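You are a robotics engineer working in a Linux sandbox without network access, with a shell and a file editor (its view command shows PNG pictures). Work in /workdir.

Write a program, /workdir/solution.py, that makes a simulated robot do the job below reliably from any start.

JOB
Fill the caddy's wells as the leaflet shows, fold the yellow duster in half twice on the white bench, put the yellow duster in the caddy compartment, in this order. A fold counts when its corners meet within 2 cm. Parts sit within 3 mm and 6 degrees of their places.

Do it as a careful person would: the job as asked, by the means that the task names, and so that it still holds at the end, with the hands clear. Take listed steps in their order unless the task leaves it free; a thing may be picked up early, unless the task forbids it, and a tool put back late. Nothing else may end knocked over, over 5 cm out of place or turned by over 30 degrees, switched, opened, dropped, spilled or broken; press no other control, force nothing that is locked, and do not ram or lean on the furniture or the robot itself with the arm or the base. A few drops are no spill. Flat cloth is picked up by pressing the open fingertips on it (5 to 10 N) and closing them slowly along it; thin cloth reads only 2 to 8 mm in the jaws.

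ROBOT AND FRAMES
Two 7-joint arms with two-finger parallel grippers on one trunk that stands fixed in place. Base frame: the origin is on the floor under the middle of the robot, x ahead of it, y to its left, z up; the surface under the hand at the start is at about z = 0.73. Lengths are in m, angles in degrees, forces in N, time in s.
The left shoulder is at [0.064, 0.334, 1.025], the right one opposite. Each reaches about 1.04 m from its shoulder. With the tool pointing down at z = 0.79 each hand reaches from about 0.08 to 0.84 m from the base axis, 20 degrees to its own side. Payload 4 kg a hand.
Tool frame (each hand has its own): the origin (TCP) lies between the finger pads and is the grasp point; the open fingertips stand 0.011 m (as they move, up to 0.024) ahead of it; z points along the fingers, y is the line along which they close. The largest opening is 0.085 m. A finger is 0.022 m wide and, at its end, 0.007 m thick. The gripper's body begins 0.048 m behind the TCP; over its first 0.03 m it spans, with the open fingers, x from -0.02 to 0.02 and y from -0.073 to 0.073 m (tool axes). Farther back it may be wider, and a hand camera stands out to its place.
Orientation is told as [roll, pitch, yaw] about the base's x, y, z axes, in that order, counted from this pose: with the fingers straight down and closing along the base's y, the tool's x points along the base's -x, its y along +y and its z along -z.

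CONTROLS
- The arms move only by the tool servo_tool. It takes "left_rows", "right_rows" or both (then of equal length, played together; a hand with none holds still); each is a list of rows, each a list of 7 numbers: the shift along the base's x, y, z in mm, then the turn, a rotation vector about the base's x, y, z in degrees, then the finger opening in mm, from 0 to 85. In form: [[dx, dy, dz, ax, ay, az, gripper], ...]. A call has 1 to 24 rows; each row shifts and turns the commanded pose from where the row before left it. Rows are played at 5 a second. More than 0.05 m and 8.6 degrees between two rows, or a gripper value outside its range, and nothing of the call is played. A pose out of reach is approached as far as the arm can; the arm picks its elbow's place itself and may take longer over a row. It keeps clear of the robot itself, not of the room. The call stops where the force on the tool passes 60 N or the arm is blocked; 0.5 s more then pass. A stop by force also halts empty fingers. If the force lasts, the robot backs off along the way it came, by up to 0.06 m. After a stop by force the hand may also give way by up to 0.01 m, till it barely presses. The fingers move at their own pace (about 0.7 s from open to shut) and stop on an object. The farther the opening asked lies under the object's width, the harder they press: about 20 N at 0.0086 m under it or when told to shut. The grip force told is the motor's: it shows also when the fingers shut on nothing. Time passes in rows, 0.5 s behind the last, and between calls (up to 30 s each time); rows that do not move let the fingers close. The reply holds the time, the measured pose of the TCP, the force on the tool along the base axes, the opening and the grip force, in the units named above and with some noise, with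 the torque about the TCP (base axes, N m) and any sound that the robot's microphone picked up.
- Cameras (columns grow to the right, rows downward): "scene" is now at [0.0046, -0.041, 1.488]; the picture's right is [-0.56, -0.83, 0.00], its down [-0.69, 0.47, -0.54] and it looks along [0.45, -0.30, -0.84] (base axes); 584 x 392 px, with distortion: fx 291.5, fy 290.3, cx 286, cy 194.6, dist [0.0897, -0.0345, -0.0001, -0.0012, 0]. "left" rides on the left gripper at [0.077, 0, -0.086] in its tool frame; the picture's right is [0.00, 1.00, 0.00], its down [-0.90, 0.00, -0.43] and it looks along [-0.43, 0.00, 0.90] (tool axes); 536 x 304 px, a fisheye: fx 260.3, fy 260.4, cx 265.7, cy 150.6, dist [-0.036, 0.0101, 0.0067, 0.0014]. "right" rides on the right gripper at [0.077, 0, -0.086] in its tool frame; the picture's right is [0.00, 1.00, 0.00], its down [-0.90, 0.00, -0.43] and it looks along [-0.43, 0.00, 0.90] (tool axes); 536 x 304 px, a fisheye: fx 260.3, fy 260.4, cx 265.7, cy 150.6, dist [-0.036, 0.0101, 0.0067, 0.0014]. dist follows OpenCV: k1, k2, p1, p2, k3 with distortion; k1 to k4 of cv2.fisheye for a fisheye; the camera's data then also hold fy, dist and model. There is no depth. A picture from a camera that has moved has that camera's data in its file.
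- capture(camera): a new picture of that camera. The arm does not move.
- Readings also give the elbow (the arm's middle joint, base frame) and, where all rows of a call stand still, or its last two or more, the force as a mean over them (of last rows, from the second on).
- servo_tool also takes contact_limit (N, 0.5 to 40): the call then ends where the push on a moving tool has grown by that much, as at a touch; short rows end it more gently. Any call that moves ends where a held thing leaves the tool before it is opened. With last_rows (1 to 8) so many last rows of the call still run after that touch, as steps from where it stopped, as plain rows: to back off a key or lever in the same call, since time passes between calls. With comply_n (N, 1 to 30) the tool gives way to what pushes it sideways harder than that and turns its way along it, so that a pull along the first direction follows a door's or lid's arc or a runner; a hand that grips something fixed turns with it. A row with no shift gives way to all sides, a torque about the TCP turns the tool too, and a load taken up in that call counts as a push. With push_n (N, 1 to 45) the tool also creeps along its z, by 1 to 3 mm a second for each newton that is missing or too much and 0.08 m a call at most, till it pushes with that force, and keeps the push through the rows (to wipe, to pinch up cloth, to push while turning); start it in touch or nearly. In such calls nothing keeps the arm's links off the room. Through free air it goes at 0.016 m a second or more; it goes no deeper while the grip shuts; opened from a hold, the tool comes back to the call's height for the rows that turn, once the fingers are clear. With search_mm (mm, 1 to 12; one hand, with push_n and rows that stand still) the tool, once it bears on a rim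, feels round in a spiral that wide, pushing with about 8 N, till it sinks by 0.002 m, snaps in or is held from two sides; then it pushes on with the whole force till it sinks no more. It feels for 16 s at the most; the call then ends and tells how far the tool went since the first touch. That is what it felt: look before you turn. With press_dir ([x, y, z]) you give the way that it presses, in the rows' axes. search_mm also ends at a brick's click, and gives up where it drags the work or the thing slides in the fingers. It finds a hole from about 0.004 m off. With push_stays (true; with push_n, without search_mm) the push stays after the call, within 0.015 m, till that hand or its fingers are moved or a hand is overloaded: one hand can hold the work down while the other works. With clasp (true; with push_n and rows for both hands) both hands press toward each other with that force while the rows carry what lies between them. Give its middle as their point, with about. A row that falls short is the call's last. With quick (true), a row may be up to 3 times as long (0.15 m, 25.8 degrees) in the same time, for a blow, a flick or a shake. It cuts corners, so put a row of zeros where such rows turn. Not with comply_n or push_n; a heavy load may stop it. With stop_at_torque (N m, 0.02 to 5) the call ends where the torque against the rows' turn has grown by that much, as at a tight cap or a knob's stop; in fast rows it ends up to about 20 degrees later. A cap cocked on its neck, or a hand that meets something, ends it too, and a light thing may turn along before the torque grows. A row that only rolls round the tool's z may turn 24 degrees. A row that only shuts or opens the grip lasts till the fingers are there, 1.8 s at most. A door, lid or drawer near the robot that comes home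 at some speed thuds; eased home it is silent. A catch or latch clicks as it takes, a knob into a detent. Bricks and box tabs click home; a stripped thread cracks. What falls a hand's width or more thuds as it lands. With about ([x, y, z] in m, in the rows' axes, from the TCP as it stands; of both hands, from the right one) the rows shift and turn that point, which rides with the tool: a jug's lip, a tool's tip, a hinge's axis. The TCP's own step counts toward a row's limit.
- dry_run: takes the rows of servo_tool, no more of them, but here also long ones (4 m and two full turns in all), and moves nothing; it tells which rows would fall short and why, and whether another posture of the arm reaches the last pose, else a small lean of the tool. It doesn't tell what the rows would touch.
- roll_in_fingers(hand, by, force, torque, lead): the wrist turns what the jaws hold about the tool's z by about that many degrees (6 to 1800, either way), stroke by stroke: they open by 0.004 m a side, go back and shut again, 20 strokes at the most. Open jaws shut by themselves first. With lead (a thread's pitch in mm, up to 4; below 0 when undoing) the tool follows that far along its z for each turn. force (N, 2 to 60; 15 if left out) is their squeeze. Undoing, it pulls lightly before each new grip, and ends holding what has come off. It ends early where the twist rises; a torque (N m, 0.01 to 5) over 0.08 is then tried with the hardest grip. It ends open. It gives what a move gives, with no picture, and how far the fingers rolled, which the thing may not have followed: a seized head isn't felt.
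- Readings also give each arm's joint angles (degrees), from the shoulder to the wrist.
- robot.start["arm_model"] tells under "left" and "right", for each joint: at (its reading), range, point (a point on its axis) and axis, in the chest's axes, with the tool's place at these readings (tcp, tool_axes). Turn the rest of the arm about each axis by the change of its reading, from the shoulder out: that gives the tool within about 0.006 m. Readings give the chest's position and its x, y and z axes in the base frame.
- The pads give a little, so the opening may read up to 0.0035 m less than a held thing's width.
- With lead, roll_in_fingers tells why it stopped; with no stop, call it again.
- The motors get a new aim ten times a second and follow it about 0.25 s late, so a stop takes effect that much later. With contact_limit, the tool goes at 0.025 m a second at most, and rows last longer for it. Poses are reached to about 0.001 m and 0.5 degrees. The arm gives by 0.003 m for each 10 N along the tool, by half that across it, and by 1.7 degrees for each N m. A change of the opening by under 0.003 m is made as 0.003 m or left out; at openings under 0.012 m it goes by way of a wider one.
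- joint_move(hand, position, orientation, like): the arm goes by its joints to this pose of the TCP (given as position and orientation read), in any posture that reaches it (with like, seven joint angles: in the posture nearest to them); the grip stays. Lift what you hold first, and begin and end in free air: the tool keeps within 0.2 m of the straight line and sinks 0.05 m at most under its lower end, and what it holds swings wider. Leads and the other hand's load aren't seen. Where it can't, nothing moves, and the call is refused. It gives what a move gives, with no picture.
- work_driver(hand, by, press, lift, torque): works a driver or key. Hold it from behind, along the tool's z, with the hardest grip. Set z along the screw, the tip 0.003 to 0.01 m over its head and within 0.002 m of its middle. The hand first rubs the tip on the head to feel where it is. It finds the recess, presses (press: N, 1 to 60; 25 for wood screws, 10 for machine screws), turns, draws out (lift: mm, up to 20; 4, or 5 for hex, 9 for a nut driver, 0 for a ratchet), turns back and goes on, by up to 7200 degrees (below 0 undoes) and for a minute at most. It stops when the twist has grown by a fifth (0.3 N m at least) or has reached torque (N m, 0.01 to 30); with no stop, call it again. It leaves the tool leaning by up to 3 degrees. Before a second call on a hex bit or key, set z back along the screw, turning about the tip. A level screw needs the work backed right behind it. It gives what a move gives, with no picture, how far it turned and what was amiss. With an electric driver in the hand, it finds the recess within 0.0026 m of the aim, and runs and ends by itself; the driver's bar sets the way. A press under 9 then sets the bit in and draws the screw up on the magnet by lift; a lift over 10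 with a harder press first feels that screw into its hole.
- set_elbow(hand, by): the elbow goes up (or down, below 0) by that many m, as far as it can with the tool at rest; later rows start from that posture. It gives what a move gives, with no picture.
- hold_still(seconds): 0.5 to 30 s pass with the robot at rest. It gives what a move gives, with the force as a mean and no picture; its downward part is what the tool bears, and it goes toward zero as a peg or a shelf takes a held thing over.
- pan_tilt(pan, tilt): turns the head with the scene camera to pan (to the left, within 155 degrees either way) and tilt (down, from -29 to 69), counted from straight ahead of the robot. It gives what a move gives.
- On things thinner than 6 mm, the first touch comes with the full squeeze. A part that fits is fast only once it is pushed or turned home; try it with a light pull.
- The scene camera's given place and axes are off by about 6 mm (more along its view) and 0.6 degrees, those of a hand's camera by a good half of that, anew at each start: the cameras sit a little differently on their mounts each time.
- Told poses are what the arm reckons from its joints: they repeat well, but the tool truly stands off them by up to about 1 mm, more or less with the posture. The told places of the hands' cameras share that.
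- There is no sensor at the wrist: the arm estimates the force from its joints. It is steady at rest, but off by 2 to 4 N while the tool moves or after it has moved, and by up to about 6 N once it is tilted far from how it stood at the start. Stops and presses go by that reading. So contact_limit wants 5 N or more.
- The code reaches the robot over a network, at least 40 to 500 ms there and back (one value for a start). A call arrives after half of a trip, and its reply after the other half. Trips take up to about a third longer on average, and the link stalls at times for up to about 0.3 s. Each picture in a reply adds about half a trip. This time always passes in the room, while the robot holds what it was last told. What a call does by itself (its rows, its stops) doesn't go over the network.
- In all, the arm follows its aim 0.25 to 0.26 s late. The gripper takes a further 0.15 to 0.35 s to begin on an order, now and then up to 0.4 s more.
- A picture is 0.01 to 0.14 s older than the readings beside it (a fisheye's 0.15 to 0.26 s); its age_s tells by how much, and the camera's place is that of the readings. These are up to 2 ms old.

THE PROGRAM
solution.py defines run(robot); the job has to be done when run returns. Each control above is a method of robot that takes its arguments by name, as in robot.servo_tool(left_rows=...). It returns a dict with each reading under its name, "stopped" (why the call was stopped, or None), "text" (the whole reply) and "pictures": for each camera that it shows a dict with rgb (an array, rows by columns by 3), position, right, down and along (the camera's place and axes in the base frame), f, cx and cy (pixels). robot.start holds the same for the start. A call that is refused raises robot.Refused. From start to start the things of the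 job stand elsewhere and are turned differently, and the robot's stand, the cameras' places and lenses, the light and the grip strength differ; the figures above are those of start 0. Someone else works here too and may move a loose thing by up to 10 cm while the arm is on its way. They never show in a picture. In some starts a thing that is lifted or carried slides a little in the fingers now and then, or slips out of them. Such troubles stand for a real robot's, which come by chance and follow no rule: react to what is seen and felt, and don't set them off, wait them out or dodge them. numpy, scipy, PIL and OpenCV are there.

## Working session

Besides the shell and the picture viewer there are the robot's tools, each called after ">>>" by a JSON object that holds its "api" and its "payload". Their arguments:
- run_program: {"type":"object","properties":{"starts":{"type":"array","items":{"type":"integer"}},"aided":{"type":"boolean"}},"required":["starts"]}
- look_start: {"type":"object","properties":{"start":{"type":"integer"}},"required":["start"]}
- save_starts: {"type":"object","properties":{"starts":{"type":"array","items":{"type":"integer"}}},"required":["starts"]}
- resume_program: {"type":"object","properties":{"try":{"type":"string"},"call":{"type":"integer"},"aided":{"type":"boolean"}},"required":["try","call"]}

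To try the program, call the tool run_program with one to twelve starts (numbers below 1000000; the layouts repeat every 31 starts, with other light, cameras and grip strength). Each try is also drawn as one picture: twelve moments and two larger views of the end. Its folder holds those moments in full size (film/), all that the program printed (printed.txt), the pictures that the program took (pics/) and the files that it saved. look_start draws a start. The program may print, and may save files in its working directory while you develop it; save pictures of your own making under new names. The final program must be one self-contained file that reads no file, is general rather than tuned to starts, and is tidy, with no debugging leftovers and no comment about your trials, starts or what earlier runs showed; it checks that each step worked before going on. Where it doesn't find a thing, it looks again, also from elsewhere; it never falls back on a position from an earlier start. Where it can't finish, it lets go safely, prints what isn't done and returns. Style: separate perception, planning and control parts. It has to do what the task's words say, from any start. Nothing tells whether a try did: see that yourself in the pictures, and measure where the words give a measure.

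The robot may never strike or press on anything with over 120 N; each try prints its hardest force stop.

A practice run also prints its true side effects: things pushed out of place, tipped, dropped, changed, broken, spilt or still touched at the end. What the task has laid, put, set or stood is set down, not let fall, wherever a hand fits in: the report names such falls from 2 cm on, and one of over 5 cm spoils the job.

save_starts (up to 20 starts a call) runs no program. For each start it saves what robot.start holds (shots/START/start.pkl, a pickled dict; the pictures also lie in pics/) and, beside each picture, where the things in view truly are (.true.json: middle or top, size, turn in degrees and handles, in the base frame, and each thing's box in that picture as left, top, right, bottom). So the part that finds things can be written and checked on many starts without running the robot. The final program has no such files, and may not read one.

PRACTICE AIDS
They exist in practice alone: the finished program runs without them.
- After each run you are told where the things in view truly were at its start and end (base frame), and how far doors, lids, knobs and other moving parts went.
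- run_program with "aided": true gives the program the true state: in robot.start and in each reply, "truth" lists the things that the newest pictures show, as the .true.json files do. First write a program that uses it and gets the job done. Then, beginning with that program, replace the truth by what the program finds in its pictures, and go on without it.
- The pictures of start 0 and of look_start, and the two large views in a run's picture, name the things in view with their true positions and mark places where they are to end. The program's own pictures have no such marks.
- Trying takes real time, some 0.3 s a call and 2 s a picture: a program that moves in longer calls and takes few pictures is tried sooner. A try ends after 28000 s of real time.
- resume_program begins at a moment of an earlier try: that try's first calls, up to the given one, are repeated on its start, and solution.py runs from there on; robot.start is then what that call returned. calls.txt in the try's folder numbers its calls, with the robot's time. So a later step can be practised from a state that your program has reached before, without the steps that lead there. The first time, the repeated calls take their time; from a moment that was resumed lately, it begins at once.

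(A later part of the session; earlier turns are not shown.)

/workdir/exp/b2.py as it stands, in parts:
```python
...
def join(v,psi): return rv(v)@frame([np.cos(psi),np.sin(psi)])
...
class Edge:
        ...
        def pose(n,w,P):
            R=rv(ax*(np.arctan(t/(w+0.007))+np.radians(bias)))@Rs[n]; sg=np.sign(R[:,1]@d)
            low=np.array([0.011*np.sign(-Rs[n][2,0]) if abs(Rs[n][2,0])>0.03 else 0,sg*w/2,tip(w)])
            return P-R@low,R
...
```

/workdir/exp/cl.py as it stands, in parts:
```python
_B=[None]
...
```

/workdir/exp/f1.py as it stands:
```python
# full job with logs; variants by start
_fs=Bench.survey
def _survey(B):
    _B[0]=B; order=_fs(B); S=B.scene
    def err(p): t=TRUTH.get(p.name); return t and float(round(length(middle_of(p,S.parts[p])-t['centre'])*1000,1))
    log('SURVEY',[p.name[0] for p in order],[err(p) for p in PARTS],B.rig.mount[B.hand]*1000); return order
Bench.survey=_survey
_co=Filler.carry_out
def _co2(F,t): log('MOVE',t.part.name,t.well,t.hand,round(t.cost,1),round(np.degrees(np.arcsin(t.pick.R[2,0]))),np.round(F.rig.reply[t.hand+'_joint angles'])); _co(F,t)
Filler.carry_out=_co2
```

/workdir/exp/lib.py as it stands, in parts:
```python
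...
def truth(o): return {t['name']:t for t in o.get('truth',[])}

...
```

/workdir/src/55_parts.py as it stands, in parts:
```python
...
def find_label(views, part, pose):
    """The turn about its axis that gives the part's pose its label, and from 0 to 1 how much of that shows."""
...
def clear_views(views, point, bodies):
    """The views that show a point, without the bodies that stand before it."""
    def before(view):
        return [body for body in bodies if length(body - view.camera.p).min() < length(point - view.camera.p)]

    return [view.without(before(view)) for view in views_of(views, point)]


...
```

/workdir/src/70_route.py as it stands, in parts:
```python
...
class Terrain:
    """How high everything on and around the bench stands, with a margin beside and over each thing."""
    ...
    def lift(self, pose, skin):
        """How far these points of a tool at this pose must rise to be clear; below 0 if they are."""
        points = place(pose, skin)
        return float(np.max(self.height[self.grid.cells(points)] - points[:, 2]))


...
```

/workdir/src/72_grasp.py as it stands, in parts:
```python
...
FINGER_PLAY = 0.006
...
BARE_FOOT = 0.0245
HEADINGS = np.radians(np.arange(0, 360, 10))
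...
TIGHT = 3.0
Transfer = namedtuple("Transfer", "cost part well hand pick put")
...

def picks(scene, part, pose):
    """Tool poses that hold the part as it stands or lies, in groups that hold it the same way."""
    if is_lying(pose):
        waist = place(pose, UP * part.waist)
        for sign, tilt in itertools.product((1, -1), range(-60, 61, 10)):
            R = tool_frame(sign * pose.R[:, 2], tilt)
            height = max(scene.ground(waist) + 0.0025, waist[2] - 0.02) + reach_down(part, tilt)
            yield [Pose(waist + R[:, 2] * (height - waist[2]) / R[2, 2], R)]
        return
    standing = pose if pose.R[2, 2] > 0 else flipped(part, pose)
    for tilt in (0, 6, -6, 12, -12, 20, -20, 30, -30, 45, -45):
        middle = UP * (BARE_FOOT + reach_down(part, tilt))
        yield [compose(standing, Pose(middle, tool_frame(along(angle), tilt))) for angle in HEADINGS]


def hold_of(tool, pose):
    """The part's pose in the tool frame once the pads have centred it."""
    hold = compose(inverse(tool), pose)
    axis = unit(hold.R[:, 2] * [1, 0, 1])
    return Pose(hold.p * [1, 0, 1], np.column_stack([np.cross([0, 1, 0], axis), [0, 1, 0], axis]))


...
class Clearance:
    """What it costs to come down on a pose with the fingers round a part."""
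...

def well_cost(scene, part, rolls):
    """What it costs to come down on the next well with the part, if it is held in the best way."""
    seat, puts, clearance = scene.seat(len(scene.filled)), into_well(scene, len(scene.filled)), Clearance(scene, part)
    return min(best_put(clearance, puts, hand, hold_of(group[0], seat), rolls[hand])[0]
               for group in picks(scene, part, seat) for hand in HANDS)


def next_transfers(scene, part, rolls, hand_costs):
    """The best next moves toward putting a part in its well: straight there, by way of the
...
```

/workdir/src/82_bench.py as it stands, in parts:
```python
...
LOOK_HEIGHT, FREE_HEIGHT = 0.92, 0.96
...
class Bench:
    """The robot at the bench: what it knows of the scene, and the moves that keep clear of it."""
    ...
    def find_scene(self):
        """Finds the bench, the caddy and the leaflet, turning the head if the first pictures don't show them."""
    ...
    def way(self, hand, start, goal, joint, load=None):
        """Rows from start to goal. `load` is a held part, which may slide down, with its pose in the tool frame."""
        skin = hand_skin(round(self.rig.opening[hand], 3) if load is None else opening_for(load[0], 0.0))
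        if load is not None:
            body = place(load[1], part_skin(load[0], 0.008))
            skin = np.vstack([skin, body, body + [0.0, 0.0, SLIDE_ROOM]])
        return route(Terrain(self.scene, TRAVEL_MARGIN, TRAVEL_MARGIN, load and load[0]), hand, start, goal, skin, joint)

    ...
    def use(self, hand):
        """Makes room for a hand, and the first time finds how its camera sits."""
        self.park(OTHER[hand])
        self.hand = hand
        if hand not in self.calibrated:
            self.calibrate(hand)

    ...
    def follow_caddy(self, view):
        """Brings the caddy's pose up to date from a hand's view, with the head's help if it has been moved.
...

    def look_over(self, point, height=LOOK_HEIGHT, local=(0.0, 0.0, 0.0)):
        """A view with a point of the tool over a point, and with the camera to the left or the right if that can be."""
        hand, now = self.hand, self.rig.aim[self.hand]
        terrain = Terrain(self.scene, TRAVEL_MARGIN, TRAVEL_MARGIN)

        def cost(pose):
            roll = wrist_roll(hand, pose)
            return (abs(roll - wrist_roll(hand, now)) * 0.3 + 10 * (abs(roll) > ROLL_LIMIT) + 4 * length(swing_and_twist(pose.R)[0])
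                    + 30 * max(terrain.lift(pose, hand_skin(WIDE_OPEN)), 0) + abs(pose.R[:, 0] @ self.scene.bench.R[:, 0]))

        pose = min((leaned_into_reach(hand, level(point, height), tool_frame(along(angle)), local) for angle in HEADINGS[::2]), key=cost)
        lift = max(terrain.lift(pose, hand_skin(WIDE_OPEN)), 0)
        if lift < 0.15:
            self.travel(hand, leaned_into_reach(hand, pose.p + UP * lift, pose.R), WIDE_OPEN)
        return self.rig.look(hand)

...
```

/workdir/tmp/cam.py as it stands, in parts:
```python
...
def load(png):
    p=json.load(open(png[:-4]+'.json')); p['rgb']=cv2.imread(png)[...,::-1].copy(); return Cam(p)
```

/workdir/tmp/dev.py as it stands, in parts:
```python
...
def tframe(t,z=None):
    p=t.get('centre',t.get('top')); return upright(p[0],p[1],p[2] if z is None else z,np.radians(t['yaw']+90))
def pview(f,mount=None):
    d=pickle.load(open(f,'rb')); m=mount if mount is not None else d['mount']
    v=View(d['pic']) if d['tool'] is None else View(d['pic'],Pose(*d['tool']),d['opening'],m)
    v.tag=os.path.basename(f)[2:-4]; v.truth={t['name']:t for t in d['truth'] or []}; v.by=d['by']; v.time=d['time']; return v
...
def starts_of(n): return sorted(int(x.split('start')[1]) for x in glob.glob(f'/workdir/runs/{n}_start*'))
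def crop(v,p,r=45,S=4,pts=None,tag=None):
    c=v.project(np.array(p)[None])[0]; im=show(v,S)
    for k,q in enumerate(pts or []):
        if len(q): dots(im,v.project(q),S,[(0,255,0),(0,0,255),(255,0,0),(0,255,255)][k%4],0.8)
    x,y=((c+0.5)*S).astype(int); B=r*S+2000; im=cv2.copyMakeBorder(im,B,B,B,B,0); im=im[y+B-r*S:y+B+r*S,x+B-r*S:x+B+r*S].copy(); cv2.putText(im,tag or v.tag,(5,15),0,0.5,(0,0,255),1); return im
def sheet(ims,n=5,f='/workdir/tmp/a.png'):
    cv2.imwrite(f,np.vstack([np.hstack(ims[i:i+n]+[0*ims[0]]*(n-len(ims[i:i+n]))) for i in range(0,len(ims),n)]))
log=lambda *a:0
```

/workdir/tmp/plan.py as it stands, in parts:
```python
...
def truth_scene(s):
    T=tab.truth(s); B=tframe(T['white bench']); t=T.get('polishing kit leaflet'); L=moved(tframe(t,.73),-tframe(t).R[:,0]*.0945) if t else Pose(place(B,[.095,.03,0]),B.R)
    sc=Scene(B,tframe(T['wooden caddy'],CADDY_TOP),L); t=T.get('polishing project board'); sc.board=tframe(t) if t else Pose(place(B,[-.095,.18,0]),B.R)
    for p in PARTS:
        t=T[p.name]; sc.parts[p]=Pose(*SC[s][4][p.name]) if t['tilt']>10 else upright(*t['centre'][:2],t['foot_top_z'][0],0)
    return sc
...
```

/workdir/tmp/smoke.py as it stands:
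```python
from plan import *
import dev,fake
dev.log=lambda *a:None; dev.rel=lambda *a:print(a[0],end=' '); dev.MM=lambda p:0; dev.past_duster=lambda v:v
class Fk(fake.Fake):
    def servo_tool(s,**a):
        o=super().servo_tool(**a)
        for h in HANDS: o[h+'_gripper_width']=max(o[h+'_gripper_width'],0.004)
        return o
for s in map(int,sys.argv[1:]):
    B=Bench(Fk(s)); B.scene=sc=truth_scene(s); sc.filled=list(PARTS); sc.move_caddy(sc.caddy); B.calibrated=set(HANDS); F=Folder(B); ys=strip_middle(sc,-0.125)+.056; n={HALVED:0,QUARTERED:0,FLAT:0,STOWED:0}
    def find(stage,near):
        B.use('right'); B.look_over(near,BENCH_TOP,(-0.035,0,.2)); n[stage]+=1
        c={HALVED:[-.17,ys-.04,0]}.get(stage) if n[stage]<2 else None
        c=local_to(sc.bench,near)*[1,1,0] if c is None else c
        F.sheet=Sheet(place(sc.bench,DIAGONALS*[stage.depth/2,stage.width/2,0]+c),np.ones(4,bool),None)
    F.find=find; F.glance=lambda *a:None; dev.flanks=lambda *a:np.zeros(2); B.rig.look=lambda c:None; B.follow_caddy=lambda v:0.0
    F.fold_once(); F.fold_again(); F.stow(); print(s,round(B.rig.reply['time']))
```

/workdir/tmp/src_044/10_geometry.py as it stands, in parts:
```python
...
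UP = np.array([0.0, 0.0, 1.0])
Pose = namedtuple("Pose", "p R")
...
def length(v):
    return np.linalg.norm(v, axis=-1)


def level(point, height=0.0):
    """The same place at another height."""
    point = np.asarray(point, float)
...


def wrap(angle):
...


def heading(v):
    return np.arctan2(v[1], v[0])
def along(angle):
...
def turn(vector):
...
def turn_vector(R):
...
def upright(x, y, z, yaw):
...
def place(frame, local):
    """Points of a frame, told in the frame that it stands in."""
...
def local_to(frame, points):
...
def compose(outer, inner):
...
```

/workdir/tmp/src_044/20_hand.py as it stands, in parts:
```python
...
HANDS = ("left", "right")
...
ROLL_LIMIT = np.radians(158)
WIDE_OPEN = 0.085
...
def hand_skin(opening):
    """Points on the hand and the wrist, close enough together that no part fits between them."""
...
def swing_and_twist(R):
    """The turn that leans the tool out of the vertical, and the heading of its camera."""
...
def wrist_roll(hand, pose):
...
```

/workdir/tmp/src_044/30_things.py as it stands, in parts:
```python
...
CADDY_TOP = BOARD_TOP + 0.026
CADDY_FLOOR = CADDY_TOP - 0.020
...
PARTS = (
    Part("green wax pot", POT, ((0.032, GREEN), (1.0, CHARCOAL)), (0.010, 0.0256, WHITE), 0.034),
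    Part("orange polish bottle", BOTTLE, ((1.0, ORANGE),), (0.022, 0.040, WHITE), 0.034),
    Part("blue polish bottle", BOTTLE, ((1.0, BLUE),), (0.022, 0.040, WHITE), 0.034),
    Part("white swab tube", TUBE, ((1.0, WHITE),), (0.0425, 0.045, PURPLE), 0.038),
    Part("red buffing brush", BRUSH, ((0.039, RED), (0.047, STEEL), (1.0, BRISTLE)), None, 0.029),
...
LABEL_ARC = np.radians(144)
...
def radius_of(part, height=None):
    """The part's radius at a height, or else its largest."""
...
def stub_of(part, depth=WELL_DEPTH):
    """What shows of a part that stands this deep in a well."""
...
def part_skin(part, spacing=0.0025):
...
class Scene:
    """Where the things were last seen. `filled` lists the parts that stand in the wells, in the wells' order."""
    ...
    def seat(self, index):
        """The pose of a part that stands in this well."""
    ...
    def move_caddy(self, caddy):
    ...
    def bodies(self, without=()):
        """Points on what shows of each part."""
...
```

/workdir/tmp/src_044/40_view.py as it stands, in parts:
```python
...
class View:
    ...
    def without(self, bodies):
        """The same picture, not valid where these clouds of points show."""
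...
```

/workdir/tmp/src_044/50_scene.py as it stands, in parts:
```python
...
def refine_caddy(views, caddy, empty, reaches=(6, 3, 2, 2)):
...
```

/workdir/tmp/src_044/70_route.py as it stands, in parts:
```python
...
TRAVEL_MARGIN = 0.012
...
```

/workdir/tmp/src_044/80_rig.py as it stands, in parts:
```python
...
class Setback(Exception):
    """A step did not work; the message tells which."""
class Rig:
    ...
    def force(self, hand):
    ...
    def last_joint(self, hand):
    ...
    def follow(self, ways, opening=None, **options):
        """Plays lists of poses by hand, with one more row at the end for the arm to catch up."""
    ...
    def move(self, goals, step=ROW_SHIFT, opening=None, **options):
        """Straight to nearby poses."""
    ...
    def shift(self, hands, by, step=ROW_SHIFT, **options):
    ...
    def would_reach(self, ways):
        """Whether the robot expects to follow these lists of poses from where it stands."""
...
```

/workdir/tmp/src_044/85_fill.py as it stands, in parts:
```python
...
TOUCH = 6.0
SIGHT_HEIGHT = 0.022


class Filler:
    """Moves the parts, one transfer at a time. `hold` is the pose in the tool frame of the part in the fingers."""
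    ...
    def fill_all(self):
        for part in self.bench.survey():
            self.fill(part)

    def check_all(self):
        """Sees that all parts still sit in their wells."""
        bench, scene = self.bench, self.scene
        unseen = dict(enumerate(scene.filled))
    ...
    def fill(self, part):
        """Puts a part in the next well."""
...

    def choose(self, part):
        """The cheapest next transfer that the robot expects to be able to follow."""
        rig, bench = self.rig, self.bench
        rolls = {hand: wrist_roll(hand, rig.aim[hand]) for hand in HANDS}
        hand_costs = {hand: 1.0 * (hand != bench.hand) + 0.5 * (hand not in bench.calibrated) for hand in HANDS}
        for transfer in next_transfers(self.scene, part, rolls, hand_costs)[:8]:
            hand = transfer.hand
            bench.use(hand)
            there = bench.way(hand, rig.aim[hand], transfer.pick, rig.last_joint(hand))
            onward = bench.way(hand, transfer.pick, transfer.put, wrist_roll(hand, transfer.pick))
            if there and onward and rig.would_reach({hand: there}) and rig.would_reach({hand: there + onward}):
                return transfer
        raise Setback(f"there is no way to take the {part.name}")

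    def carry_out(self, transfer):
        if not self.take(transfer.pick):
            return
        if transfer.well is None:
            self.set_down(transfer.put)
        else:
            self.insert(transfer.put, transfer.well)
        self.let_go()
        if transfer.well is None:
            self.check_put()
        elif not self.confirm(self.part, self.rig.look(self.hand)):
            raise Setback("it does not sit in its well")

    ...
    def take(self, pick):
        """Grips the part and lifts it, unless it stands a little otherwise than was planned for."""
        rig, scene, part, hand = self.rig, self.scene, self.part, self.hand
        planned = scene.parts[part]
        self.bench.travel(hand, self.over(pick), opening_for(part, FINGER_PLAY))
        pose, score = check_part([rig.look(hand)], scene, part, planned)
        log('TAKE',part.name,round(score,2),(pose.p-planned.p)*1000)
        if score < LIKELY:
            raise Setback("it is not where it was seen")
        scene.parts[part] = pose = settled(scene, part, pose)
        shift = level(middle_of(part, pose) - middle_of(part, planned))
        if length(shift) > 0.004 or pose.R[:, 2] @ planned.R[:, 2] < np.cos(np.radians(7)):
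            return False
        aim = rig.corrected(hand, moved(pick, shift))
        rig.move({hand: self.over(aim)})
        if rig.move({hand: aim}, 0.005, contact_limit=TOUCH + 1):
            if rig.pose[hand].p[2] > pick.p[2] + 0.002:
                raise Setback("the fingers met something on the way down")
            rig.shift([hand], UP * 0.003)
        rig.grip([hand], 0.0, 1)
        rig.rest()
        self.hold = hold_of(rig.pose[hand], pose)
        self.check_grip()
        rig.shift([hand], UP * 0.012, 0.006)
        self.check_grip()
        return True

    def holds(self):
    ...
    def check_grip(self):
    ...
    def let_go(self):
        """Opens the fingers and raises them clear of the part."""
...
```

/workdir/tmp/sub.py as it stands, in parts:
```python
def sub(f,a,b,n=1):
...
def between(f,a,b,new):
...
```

```bash
cd /workdir && cat > tmp/t20.py <<'E'
from plan import *
sc=truth_scene(4); sc.filled=list(PARTS[:2]); sc.move_caddy(upright(0.429,0.113,CADDY_TOP,np.radians(46))); sc.parts[PARTS[2]]=upright(0.433,-0.005,CADDY_FLOOR,0)
rolls={h:0 for h in HANDS}; hc={h:0 for h in HANDS}
for k,p in list(enumerate(PARTS))[2:]:
    for n in range(6):
        t=next_transfers(sc,p,rolls,hc)[0]; hold=hold_of(t.pick,sc.parts[t.part]); print(t.part.name,t.well,t.hand,round(t.cost,1)); sc.parts[t.part]=compose(t.put,hold)
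        if t.well is not None: break
    sc.filled.append(p); sc.parts[p]=sc.seat(k)
E
python3 tmp/t20.py; cat > tmp/l1.py <<'E'
from plan import *
# label turn from the confirm views, against the truth
ims=[]
for run in sys.argv[1:]:
  for s in starts_of(run):
    k=0; o=[]
    for f in sorted(glob.glob(f'runs/{run}_start{s}/v_*.pkl')):
        d=pickle.load(open(f,'rb'))
        if d['by'][1]!='carry_out' or k>3: continue
        v=pview(f); p=PARTS[k]; t=v.truth.get(p.name); c=v.truth.get('wooden caddy')
        if not t: continue
        sc=Scene(None,tframe(c,CADDY_TOP),None); sc.filled=list(PARTS[:k]); sc.move_caddy(sc.caddy)
        if length(level(sc.seat(k).p-t['centre']))>0.004: continue
        cad,fit=refine_caddy([v.without(sc.bodies()+[place(sc.seat(k),part_skin(stub_of(p),.008))])],sc.caddy,range(k+1,5)); sc.move_caddy(cad)
        true=np.radians(t['yaw']-c['yaw']); w=clear_views([v],place(sc.seat(k),UP*.04),sc.bodies())
        a,sh=find_label(w,stub_of(p),sc.seat(k)); eye=local_to(sc.seat(k),v.camera.p)
        o.append('%s rel%4d err%4d sh%.1f'%(p.name[0],np.degrees(wrap(true+np.pi-heading(eye))),np.degrees(wrap(a-true)),sh)); 
        ims.append(crop(v,place(sc.seat(k),UP*.035),40,3,[place(sc.seat(k),along(true+np.pi+np.array([-.5,.5])*LABEL_ARC)*radius_of(p)+UP*p.label[1])],'%d %s'%(s,o[-1][2:])))
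        k+=1
    print(s,' | '.join(o))
sheet(ims[:32],8)
E
python3 tmp/l1.py 044
```

```text
red buffing brush None left 7.3
blue polish bottle 2 left 0.0
white swab tube 3 left 0.4
red buffing brush 4 left 0.0
372 g rel 172 err   7 sh0.0 | o rel-154 err -26 sh0.0 | b rel -84 err  -2 sh0.2 | w rel -71 err  -2 sh0.2
375 g rel -23 err  72 sh0.3 | o rel -54 err   0 sh0.4 | b rel -78 err  -1 sh0.2 | w rel-136 err -43 sh0.0
376 g rel -63 err   1 sh0.2 | o rel-134 err -45 sh0.0
380 g rel 147 err  29 sh0.0 | o rel  68 err   1 sh0.3 | b rel  75 err  -1 sh0.3 | w rel -14 err -32 sh0.1
382 g rel 157 err  22 sh0.0 | o rel -15 err  16 sh0.8 | b rel  49 err   0 sh0.5 | w rel -76 err -89 sh0.0
384 g rel -18 err  63 sh0.3 | o rel  43 err  -3 sh0.5 | b rel-154 err -24 sh0.0 | w rel 170 err   9 sh0.0
386 g rel 116 err  63 sh0.0 | o rel-128 err -50 sh0.0 | b rel  46 err  -1 sh0.2 | w rel  54 err   0 sh0.3
389 g rel  20 err -22 sh0.3 | o rel-177 err  -2 sh0.0 | b rel-127 err -53 sh0.0 | w rel  71 err  95 sh0.0
395 g rel-164 err -15 sh0.0 | o rel 134 err  45 sh0.0 | b rel  96 err   0 sh0.1 | w rel  35 err   2 sh0.9
396 g rel -79 err  -4 sh0.1 | o rel 106 err  -1 sh0.0 | b rel 111 err   0 sh0.0 | w rel  42 err   3 sh0.7
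397 g rel  81 err   0 sh0.1 | o rel-164 err -15 sh0.0 | b rel-118 err  -2 sh0.0 | w rel  16 err  27 sh0.1
402 g rel -17 err  99 sh0.1 | o rel  41 err  -1 sh0.5 | b rel 120 err  58 sh0.0 | w rel-105 err -74 sh0.0
```

View /workdir/tmp/a.png

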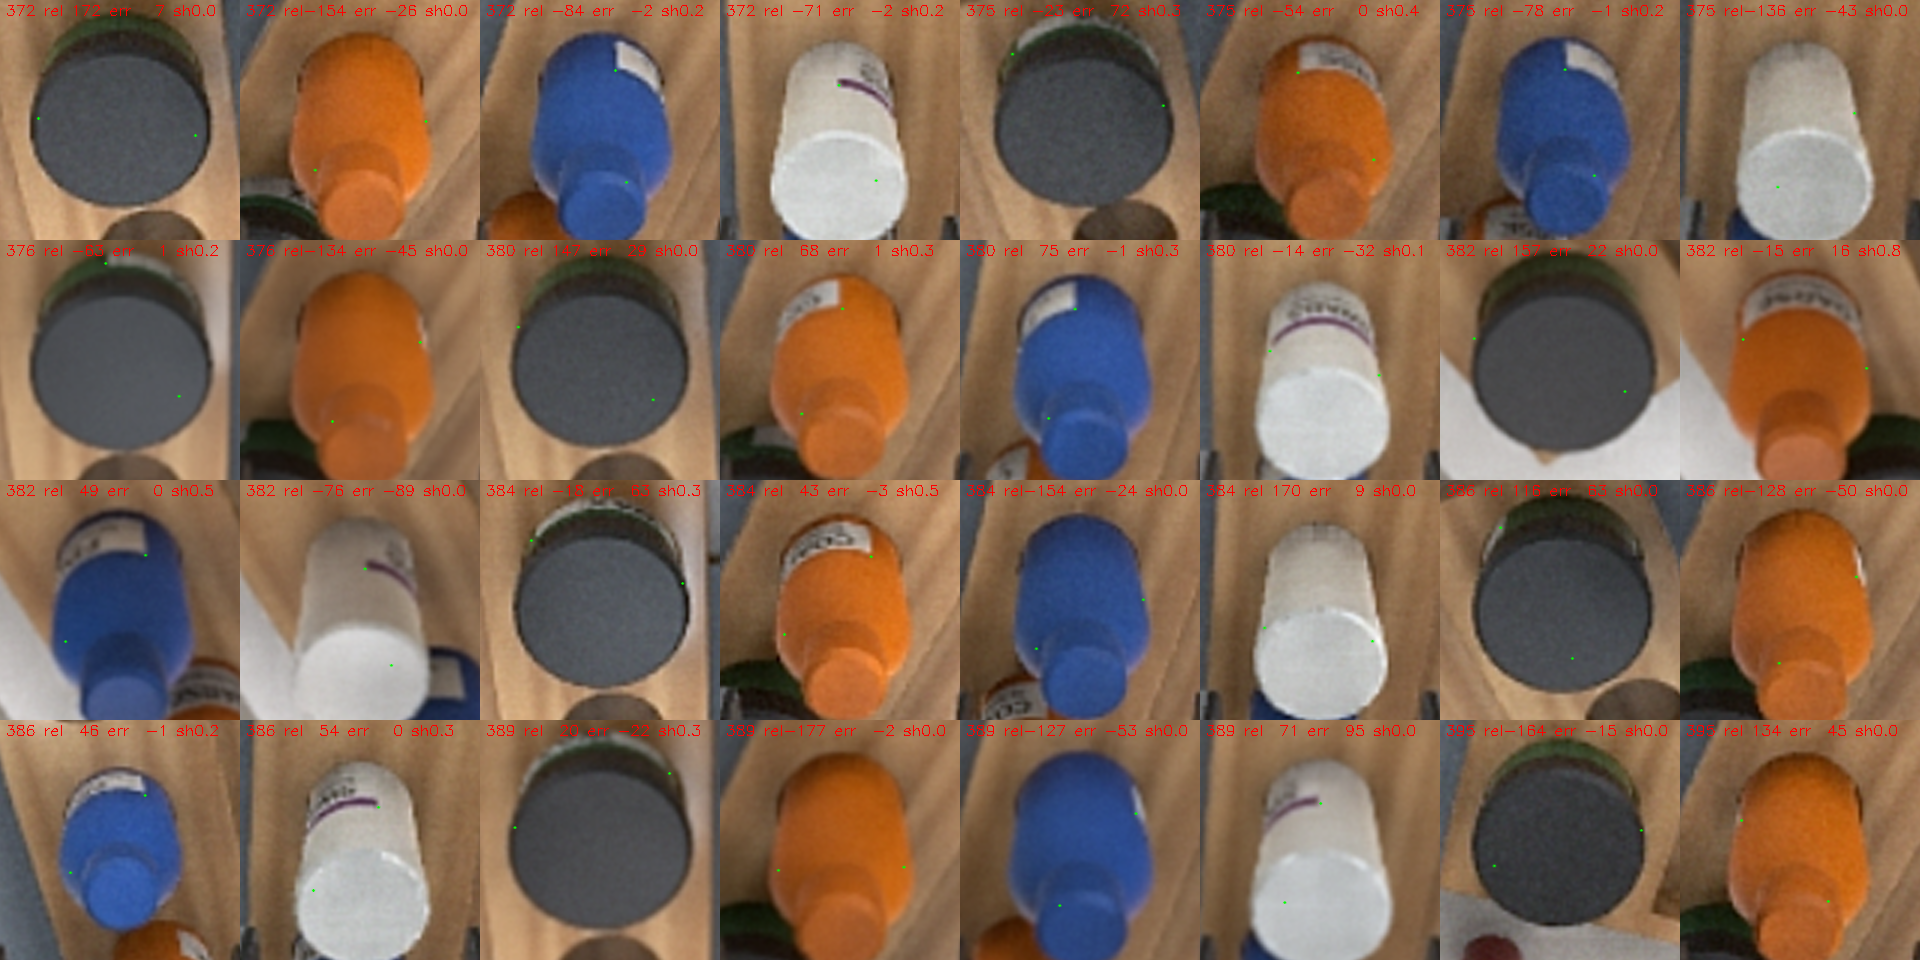

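```bash
cd /workdir && cat > tmp/e.py <<'E'
from sub import *
sub('72_grasp.py','''def well_cost(scene''','''def twists(scene, part, by, rolls, hand_costs):
    """Ways to turn a part in its well by an angle, or by as much of it as its neighbours and the wrist allow."""
    clearance, step, found = Clearance(scene, part), HEADINGS[1], []
    for group, hand in itertools.product(picks(scene, part, scene.parts[part]), HANDS):
        lean = np.degrees(length(swing_and_twist(group[0].R)[0]))
        costs = np.array([clearance.cost(hand, tool, FINGER_PLAY) for tool in group])
        for first, pick in enumerate(group):
            worst = np.maximum.accumulate(costs[(first + np.arange(int(abs(by) / step) + 2) * int(np.sign(by))) % len(group)])
            steps = np.sum(worst < TIGHT) - 1
            if steps > 0 and lean < 21:
                angle = np.clip(by, -steps * step, steps * step)
                cost = (worst[steps] + 3.0 * (angle != by) + 2.0 * abs(by - angle) + 0.08 * lean
                        + hand_costs[hand] + 0.15 * abs(wrist_roll(hand, pick) - rolls[hand]))
                found.append(Transfer(cost, part, scene.filled.index(part), hand, pick, Pose(pick.p, turn(UP * angle) @ pick.R)))
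    return sorted(found, key=lambda transfer: transfer.cost)


def well_cost(scene''')
between('82_bench.py','    def look_over','        pose = min(','''    def look_over(self, point, height=LOOK_HEIGHT, local=(0.0, 0.0, 0.0), side=None):
        """A view with a point of the tool over a point, and if that can be with the camera to this side, or else left or right."""
        hand, now = self.hand, self.rig.aim[self.hand]
        terrain = Terrain(self.scene, TRAVEL_MARGIN, TRAVEL_MARGIN)

        def cost(pose):
            roll = wrist_roll(hand, pose)
            askew = abs(pose.R[:, 0] @ self.scene.bench.R[:, 0]) if side is None else 4 * length(pose.R[:, 0] - side)
            return (abs(roll - wrist_roll(hand, now)) * 0.3 + 10 * (abs(roll) > ROLL_LIMIT) + 4 * length(swing_and_twist(pose.R)[0])
                    + 30 * max(terrain.lift(pose, hand_skin(WIDE_OPEN)), 0) + askew)

''')
sub('85_fill.py','''            self.fill(part)

''','''            self.fill(part)
            if part.label and not self.face_label(part):
                print(f"{part.name}: its label could not be turned to the front")

''')
sub('85_fill.py','''SIGHT_HEIGHT = 0.022
''','''SIGHT_HEIGHT = 0.022
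LABEL_PLAY = np.radians(3)
''')
between('85_fill.py','    def choose(self, part):','    def carry_out','''    def hand_states(self):
        """By hand: how its wrist is rolled, and what it costs to bring it to the work."""
        return ({hand: wrist_roll(hand, self.rig.aim[hand]) for hand in HANDS},
                {hand: 1.0 * (hand != self.bench.hand) + 0.5 * (hand not in self.bench.calibrated) for hand in HANDS})

    def choose(self, part):
        """The cheapest next transfer that the robot expects to be able to follow."""
        rig, bench = self.rig, self.bench
        for transfer in next_transfers(self.scene, part, *self.hand_states())[:8]:
            hand = transfer.hand
            bench.use(hand)
            there = bench.way(hand, rig.aim[hand], transfer.pick, rig.last_joint(hand))
            onward = bench.way(hand, transfer.pick, transfer.put, wrist_roll(hand, transfer.pick))
            if there and onward and rig.would_reach({hand: there}) and rig.would_reach({hand: there + onward}):
                return transfer
        raise Setback(f"there is no way to take the {part.name}")

''')
sub('85_fill.py','''        if not self.take(transfer.pick):
            return
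''','''        if not self.take(transfer.pick):
            return
        self.rig.shift([self.hand], UP * 0.012, 0.006)
        self.check_grip()
''')
sub('85_fill.py','Grips the part and lifts it, unless','Grips the part, unless')
sub('85_fill.py','''        self.check_grip()
        rig.shift([hand], UP * 0.012, 0.006)
        self.check_grip()
        return True
''','''        self.check_grip()
        return True
''')
open('src/85_fill.py','a').write('''
    def label_error(self, part):
        """By how much a seated part's label is turned from the front, as seen from the side of the empty wells."""
        bench, scene, well = self.bench, self.scene, self.scene.filled.index(part)
        label = place(scene.seat(well), UP * part.label[1])
        view = bench.look_over(label, label[2], (-0.055, 0.0, 0.05), scene.caddy.R @ along(np.pi + LABEL_ARC / 2))
        bench.follow_caddy(view)
        return find_label([view.without(scene.bodies(without=scene.filled))], stub_of(part), scene.seat(well))[0]

    def face_label(self, part):
        """Turns a seated part, stroke by stroke, until its label is to the front; tells whether it is."""
        for _ in range(6):
            try:
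                error = self.label_error(part)
                log('LABEL', part.name, round(np.degrees(error)), label_truth(part))
                if abs(error) < LABEL_PLAY:
                    return True
                self.twist(twists(self.scene, part, -error, *self.hand_states()))
            except Setback as setback:
                print(f"{part.name}: {setback}")
                self.let_go()
        return False

    def twist(self, options):
        if not options:
            raise Setback("there is no room to turn it")
        _, self.part, _, self.hand, pick, put = options[0]
        log('TWIST', self.hand, round(options[0].cost, 1), round(np.degrees(turn_vector(put.R @ pick.R.T)[2])), round(np.degrees(np.arcsin(pick.R[2, 0]))))
        self.bench.use(self.hand)
        if self.take(pick):
            aim = self.rig.aim[self.hand]
            stopped = self.rig.move({self.hand: Pose(aim.p, put.R @ pick.R.T @ aim.R)})
            log('TWISTED', stopped, self.rig.force(self.hand))
            self.let_go()
''')
E
PYTHONPATH=tmp python3 tmp/e.py
cat >> exp/f1.py <<'E'
def label_truth(part):
    T={t['name']:t for t in _B[0].rig.robot.last.get('truth',[])}; t,c=T.get(part.name),T.get('wooden caddy')
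    return t and c and (int((t['yaw']-c['yaw']+180)%360-180),t['tilt'],c['centre'][:2],c['yaw'])
E
cat > exp/f2.py <<'E'
def run2(robot):
    B=Bench(robot); B.find_scene(); F=Filler(B); F.fill_all(); F.check_all(); print('Filled')
E
cat > tmp/t21.py <<'E'
from plan import *
for s in range(31):
    sc=truth_scene(s); o=[]; t0=time.time()
    for k,p in enumerate(PARTS[:4]):
        sc.filled.append(p); sc.parts[p]=sc.seat(k); r=[]
        for by in (3.1,-1.5,0.1):
            t=twists(sc,p,by,{h:0 for h in HANDS},{'left':0,'right':1})
            r.append('%s%d/%d/%.1f'%(t[0].hand[0],np.degrees(turn_vector(t[0].put.R@t[0].pick.R.T)[2]),round(np.degrees(np.arcsin(t[0].pick.R[2,0]))),t[0].cost) if t else 'NONE')
        o.append(' '.join(r))
    print(s,' | '.join(o),round(time.time()-t0))
E
python3 tmp/t21.py | cut -c1-220 | sed -n '1,8p;11p;20p;25p;28,29p'
```

```text
0 l177/0/0.1 l-85/0/0.0 l5/0/0.0 | l40/0/8.1 l-85/12/3.5 l5/0/0.0 | l29/0/8.5 l-80/0/5.7 l5/0/0.1 | r59/6/9.3 r-59/-6/6.2 l5/6/0.6 3
1 l119/20/6.8 l-85/12/1.1 l5/12/1.0 | l70/0/7.5 l-79/0/5.8 l5/0/0.0 | l79/0/9.1 l-79/0/5.8 l5/0/0.0 | l59/6/8.3 l-59/0/6.4 l5/0/0.1 3
2 l177/0/2.6 l-85/0/0.0 l5/0/0.0 | l29/0/8.5 l-85/12/3.5 l5/0/0.0 | l80/0/9.1 l-80/0/5.8 l5/0/0.0 | l80/-6/9.5 l-80/-6/6.2 l5/0/0.1 3
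3 l177/0/0.1 l-85/0/0.0 l5/0/0.0 | l40/0/8.1 l-85/0/2.5 l5/0/0.0 | l20/0/8.8 l-80/0/5.7 l5/0/0.1 | l80/0/9.1 l-80/0/5.7 l5/0/0.1 3
4 l177/0/0.1 l-85/0/0.0 l5/0/0.0 | l29/0/8.5 l-85/12/3.5 l5/0/0.0 | l80/0/9.1 l-80/0/5.7 l5/6/1.1 | l10/0/9.2 l-50/-6/5.3 l5/0/0.1 3
5 l177/0/0.1 l-85/0/0.0 l5/0/0.0 | l70/0/7.5 l-85/-6/3.1 l5/0/0.2 | l70/-6/8.0 l-80/0/5.8 l5/0/0.2 | l79/-6/9.5 l-79/6/6.3 l5/0/0.8 3
6 l177/0/0.1 l-85/0/0.0 l5/0/0.0 | l70/0/7.5 l-85/6/3.1 l5/0/0.1 | l100/6/8.8 l-85/-6/3.1 l5/0/0.2 | l49/6/8.7 l-70/0/6.2 l5/0/0.2 3
7 l130/6/5.8 l-85/0/0.1 l5/0/0.1 | l20/0/8.8 l-85/20/4.2 l5/0/0.0 | l80/0/9.1 l-80/0/5.8 l5/0/0.0 | l50/-6/8.6 l-60/0/6.4 l5/0/0.0 3
10 l177/0/0.1 l-85/0/0.0 l5/0/0.0 | l89/0/8.7 l-85/0/2.6 l5/0/0.0 | l80/0/9.0 l-79/0/5.8 l5/0/0.0 | l59/6/8.3 l-59/0/6.5 l5/0/0.0 3
19 l177/0/0.1 l-85/0/0.0 l5/0/0.0 | r59/0/8.3 l-85/-6/3.1 l5/0/0.0 | l80/0/9.0 l-60/12/5.6 l5/0/0.0 | l59/0/9.6 l-59/6/5.1 l5/0/0.0 3
24 l177/-6/1.3 l-85/0/0.1 l5/0/0.0 | l89/0/8.6 l-85/0/2.6 l5/0/0.1 | l80/0/9.0 l-85/-6/3.1 l5/0/0.2 | l59/0/9.7 l-59/-6/5.2 l5/0/0.2 4
27 l177/0/0.1 l-85/0/0.0 l5/0/0.0 | l40/0/8.1 l-85/12/3.5 l5/0/0.1 | l70/-6/8.0 l-80/0/5.7 l5/0/0.1 | l40/-6/8.4 l-50/-6/5.4 l5/0/0.1 3
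28 l177/0/0.1 l-85/0/0.0 l5/0/0.0 | l99/0/8.3 l-85/0/2.6 l5/0/0.1 | l70/6/8.0 l-80/0/5.9 l5/0/0.2 | l80/0/9.0 l-80/0/5.9 l5/0/0.2 3
```

```bash
cd /workdir && cat > tmp/e.py <<'E'
from sub import *
sub('72_grasp.py','def picks(scene, part, pose):','def picks(scene, part, pose, bare=BARE_FOOT):')
sub('72_grasp.py','middle = UP * (BARE_FOOT + reach_down','middle = UP * (bare + reach_down')
sub('72_grasp.py','''    for group, hand in itertools.product(picks(scene, part, scene.parts[part]), HANDS):''','''    shoulder = max(height for radius, height in part.profile if radius == radius_of(part))
    for group, hand in itertools.product(picks(scene, part, scene.parts[part], shoulder - 0.014), HANDS):''')
sub('72_grasp.py','2.0 * abs(by - angle)','3.0 * abs(by - angle)')
E
PYTHONPATH=tmp python3 tmp/e.py; python3 tmp/t21.py | cut -c1-220 | sed -n '1,8p;11p;20p;25p;28,29p'; ./build.sh exp/dbg.py exp/cl.py exp/f1.py exp/f2.py
```

```text
0 l177/0/0.1 l-85/0/0.0 l5/0/0.0 | l100/6/10.3 l-85/20/2.2 l5/0/0.0 | l99/0/9.8 l-85/0/2.5 l5/0/0.0 | r100/-6/11.1 l-85/20/2.2 l5/6/0.5 3
1 l119/20/7.8 l-85/12/1.1 l5/12/1.0 | l70/0/9.4 l-79/0/5.9 l5/0/0.0 | l100/0/9.7 l-85/0/2.6 l5/0/0.0 | l110/-12/10.2 l-85/-6/3.0 l5/0/0.0 3
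2 l177/0/2.6 l-85/0/0.0 l5/0/0.0 | l119/12/9.7 l-85/20/2.3 l5/0/0.0 | l99/0/9.8 l-85/0/2.5 l5/0/0.0 | l100/6/10.2 l-85/20/2.3 l5/0/0.0 3
3 l177/0/0.1 l-85/0/0.0 l5/0/0.0 | l100/6/10.3 l-85/20/2.2 l5/0/0.0 | l99/0/9.8 l-85/0/2.5 l5/0/0.0 | l100/6/10.3 l-85/20/2.2 l5/0/0.1 3
4 l177/0/0.1 l-85/0/0.0 l5/0/0.0 | l99/6/10.3 l-85/20/2.2 l5/0/0.0 | l99/0/9.8 l-85/0/2.5 l5/0/0.6 | l99/6/10.2 l-85/20/2.3 l5/0/0.0 3
5 l177/0/0.1 l-85/0/0.0 l5/0/0.0 | l100/20/9.4 l-85/-20/2.3 l5/0/0.2 | l100/0/9.7 l-85/0/2.6 l5/0/0.2 | l119/12/9.5 l-85/-20/2.3 l5/0/0.1 3
6 l177/0/0.1 l-85/0/0.0 l5/0/0.0 | l99/0/9.6 l-85/20/2.4 l5/0/0.1 | l99/0/9.6 l-85/0/2.6 l5/0/0.1 | l109/-12/10.1 l-85/20/2.3 l5/0/0.1 3
7 l177/0/2.6 l-85/0/0.1 l5/0/0.1 | l119/12/9.7 l-85/20/2.3 l5/0/0.0 | l99/0/9.7 l-85/0/2.6 l5/0/0.0 | l80/6/9.3 l-85/20/2.3 l5/0/0.0 3
10 l177/0/0.1 l-85/0/0.0 l5/0/0.0 | l109/-12/10.1 l-85/-20/2.3 l5/0/0.0 | l99/0/9.7 l-85/0/2.6 l5/0/0.0 | l100/-6/10.2 l-85/-20/2.3 l5/0/0.0 3
19 l177/0/0.1 l-85/0/0.0 l5/0/0.0 | l109/-12/10.1 l-85/-6/3.1 l5/0/0.0 | l99/0/9.7 l-85/0/2.6 l5/0/0.0 | l99/-6/10.1 l-85/-20/2.3 l5/0/0.0 3
24 l177/-6/1.3 l-85/0/0.1 l5/0/0.0 | l119/-12/9.5 l-85/20/2.4 l5/0/0.1 | l99/0/9.6 l-85/0/2.6 l5/0/0.1 | l119/-12/9.5 l-85/20/2.3 l5/0/0.1 3
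27 l177/0/0.1 l-85/0/0.0 l5/0/0.0 | l100/6/10.3 l-85/20/2.2 l5/0/0.1 | l99/0/9.8 l-85/0/2.5 l5/0/0.0 | l100/6/10.3 l-85/20/2.2 l5/0/0.0 3
28 l177/0/0.1 l-85/0/0.0 l5/0/0.0 | l119/-12/9.5 l-85/20/2.4 l5/0/0.1 | l99/0/9.6 l-85/0/2.6 l5/0/0.1 | l109/-12/10.1 l-85/20/2.4 l5/0/0.1 3
2717 solution.py
```

```bash
cd /workdir && sed -i 's/3.0 \* abs(by - angle) + 0.08 \* lean/3.0 * abs(by - angle) + 0.2 * lean/' src/72_grasp.py && ./build.sh exp/dbg.py exp/cl.py exp/f1.py && python3 tmp/smoke.py 0 3
```

```text
2713 solution.py
dragged flat pinched fold1 swung dragged low clamped laid2 fold2 twisted low clamped hang3 laid end 0 204
dragged flat pinched fold1 swung dragged low clamped laid2 fold2 twisted low clamped hang3 laid end 3 202
```

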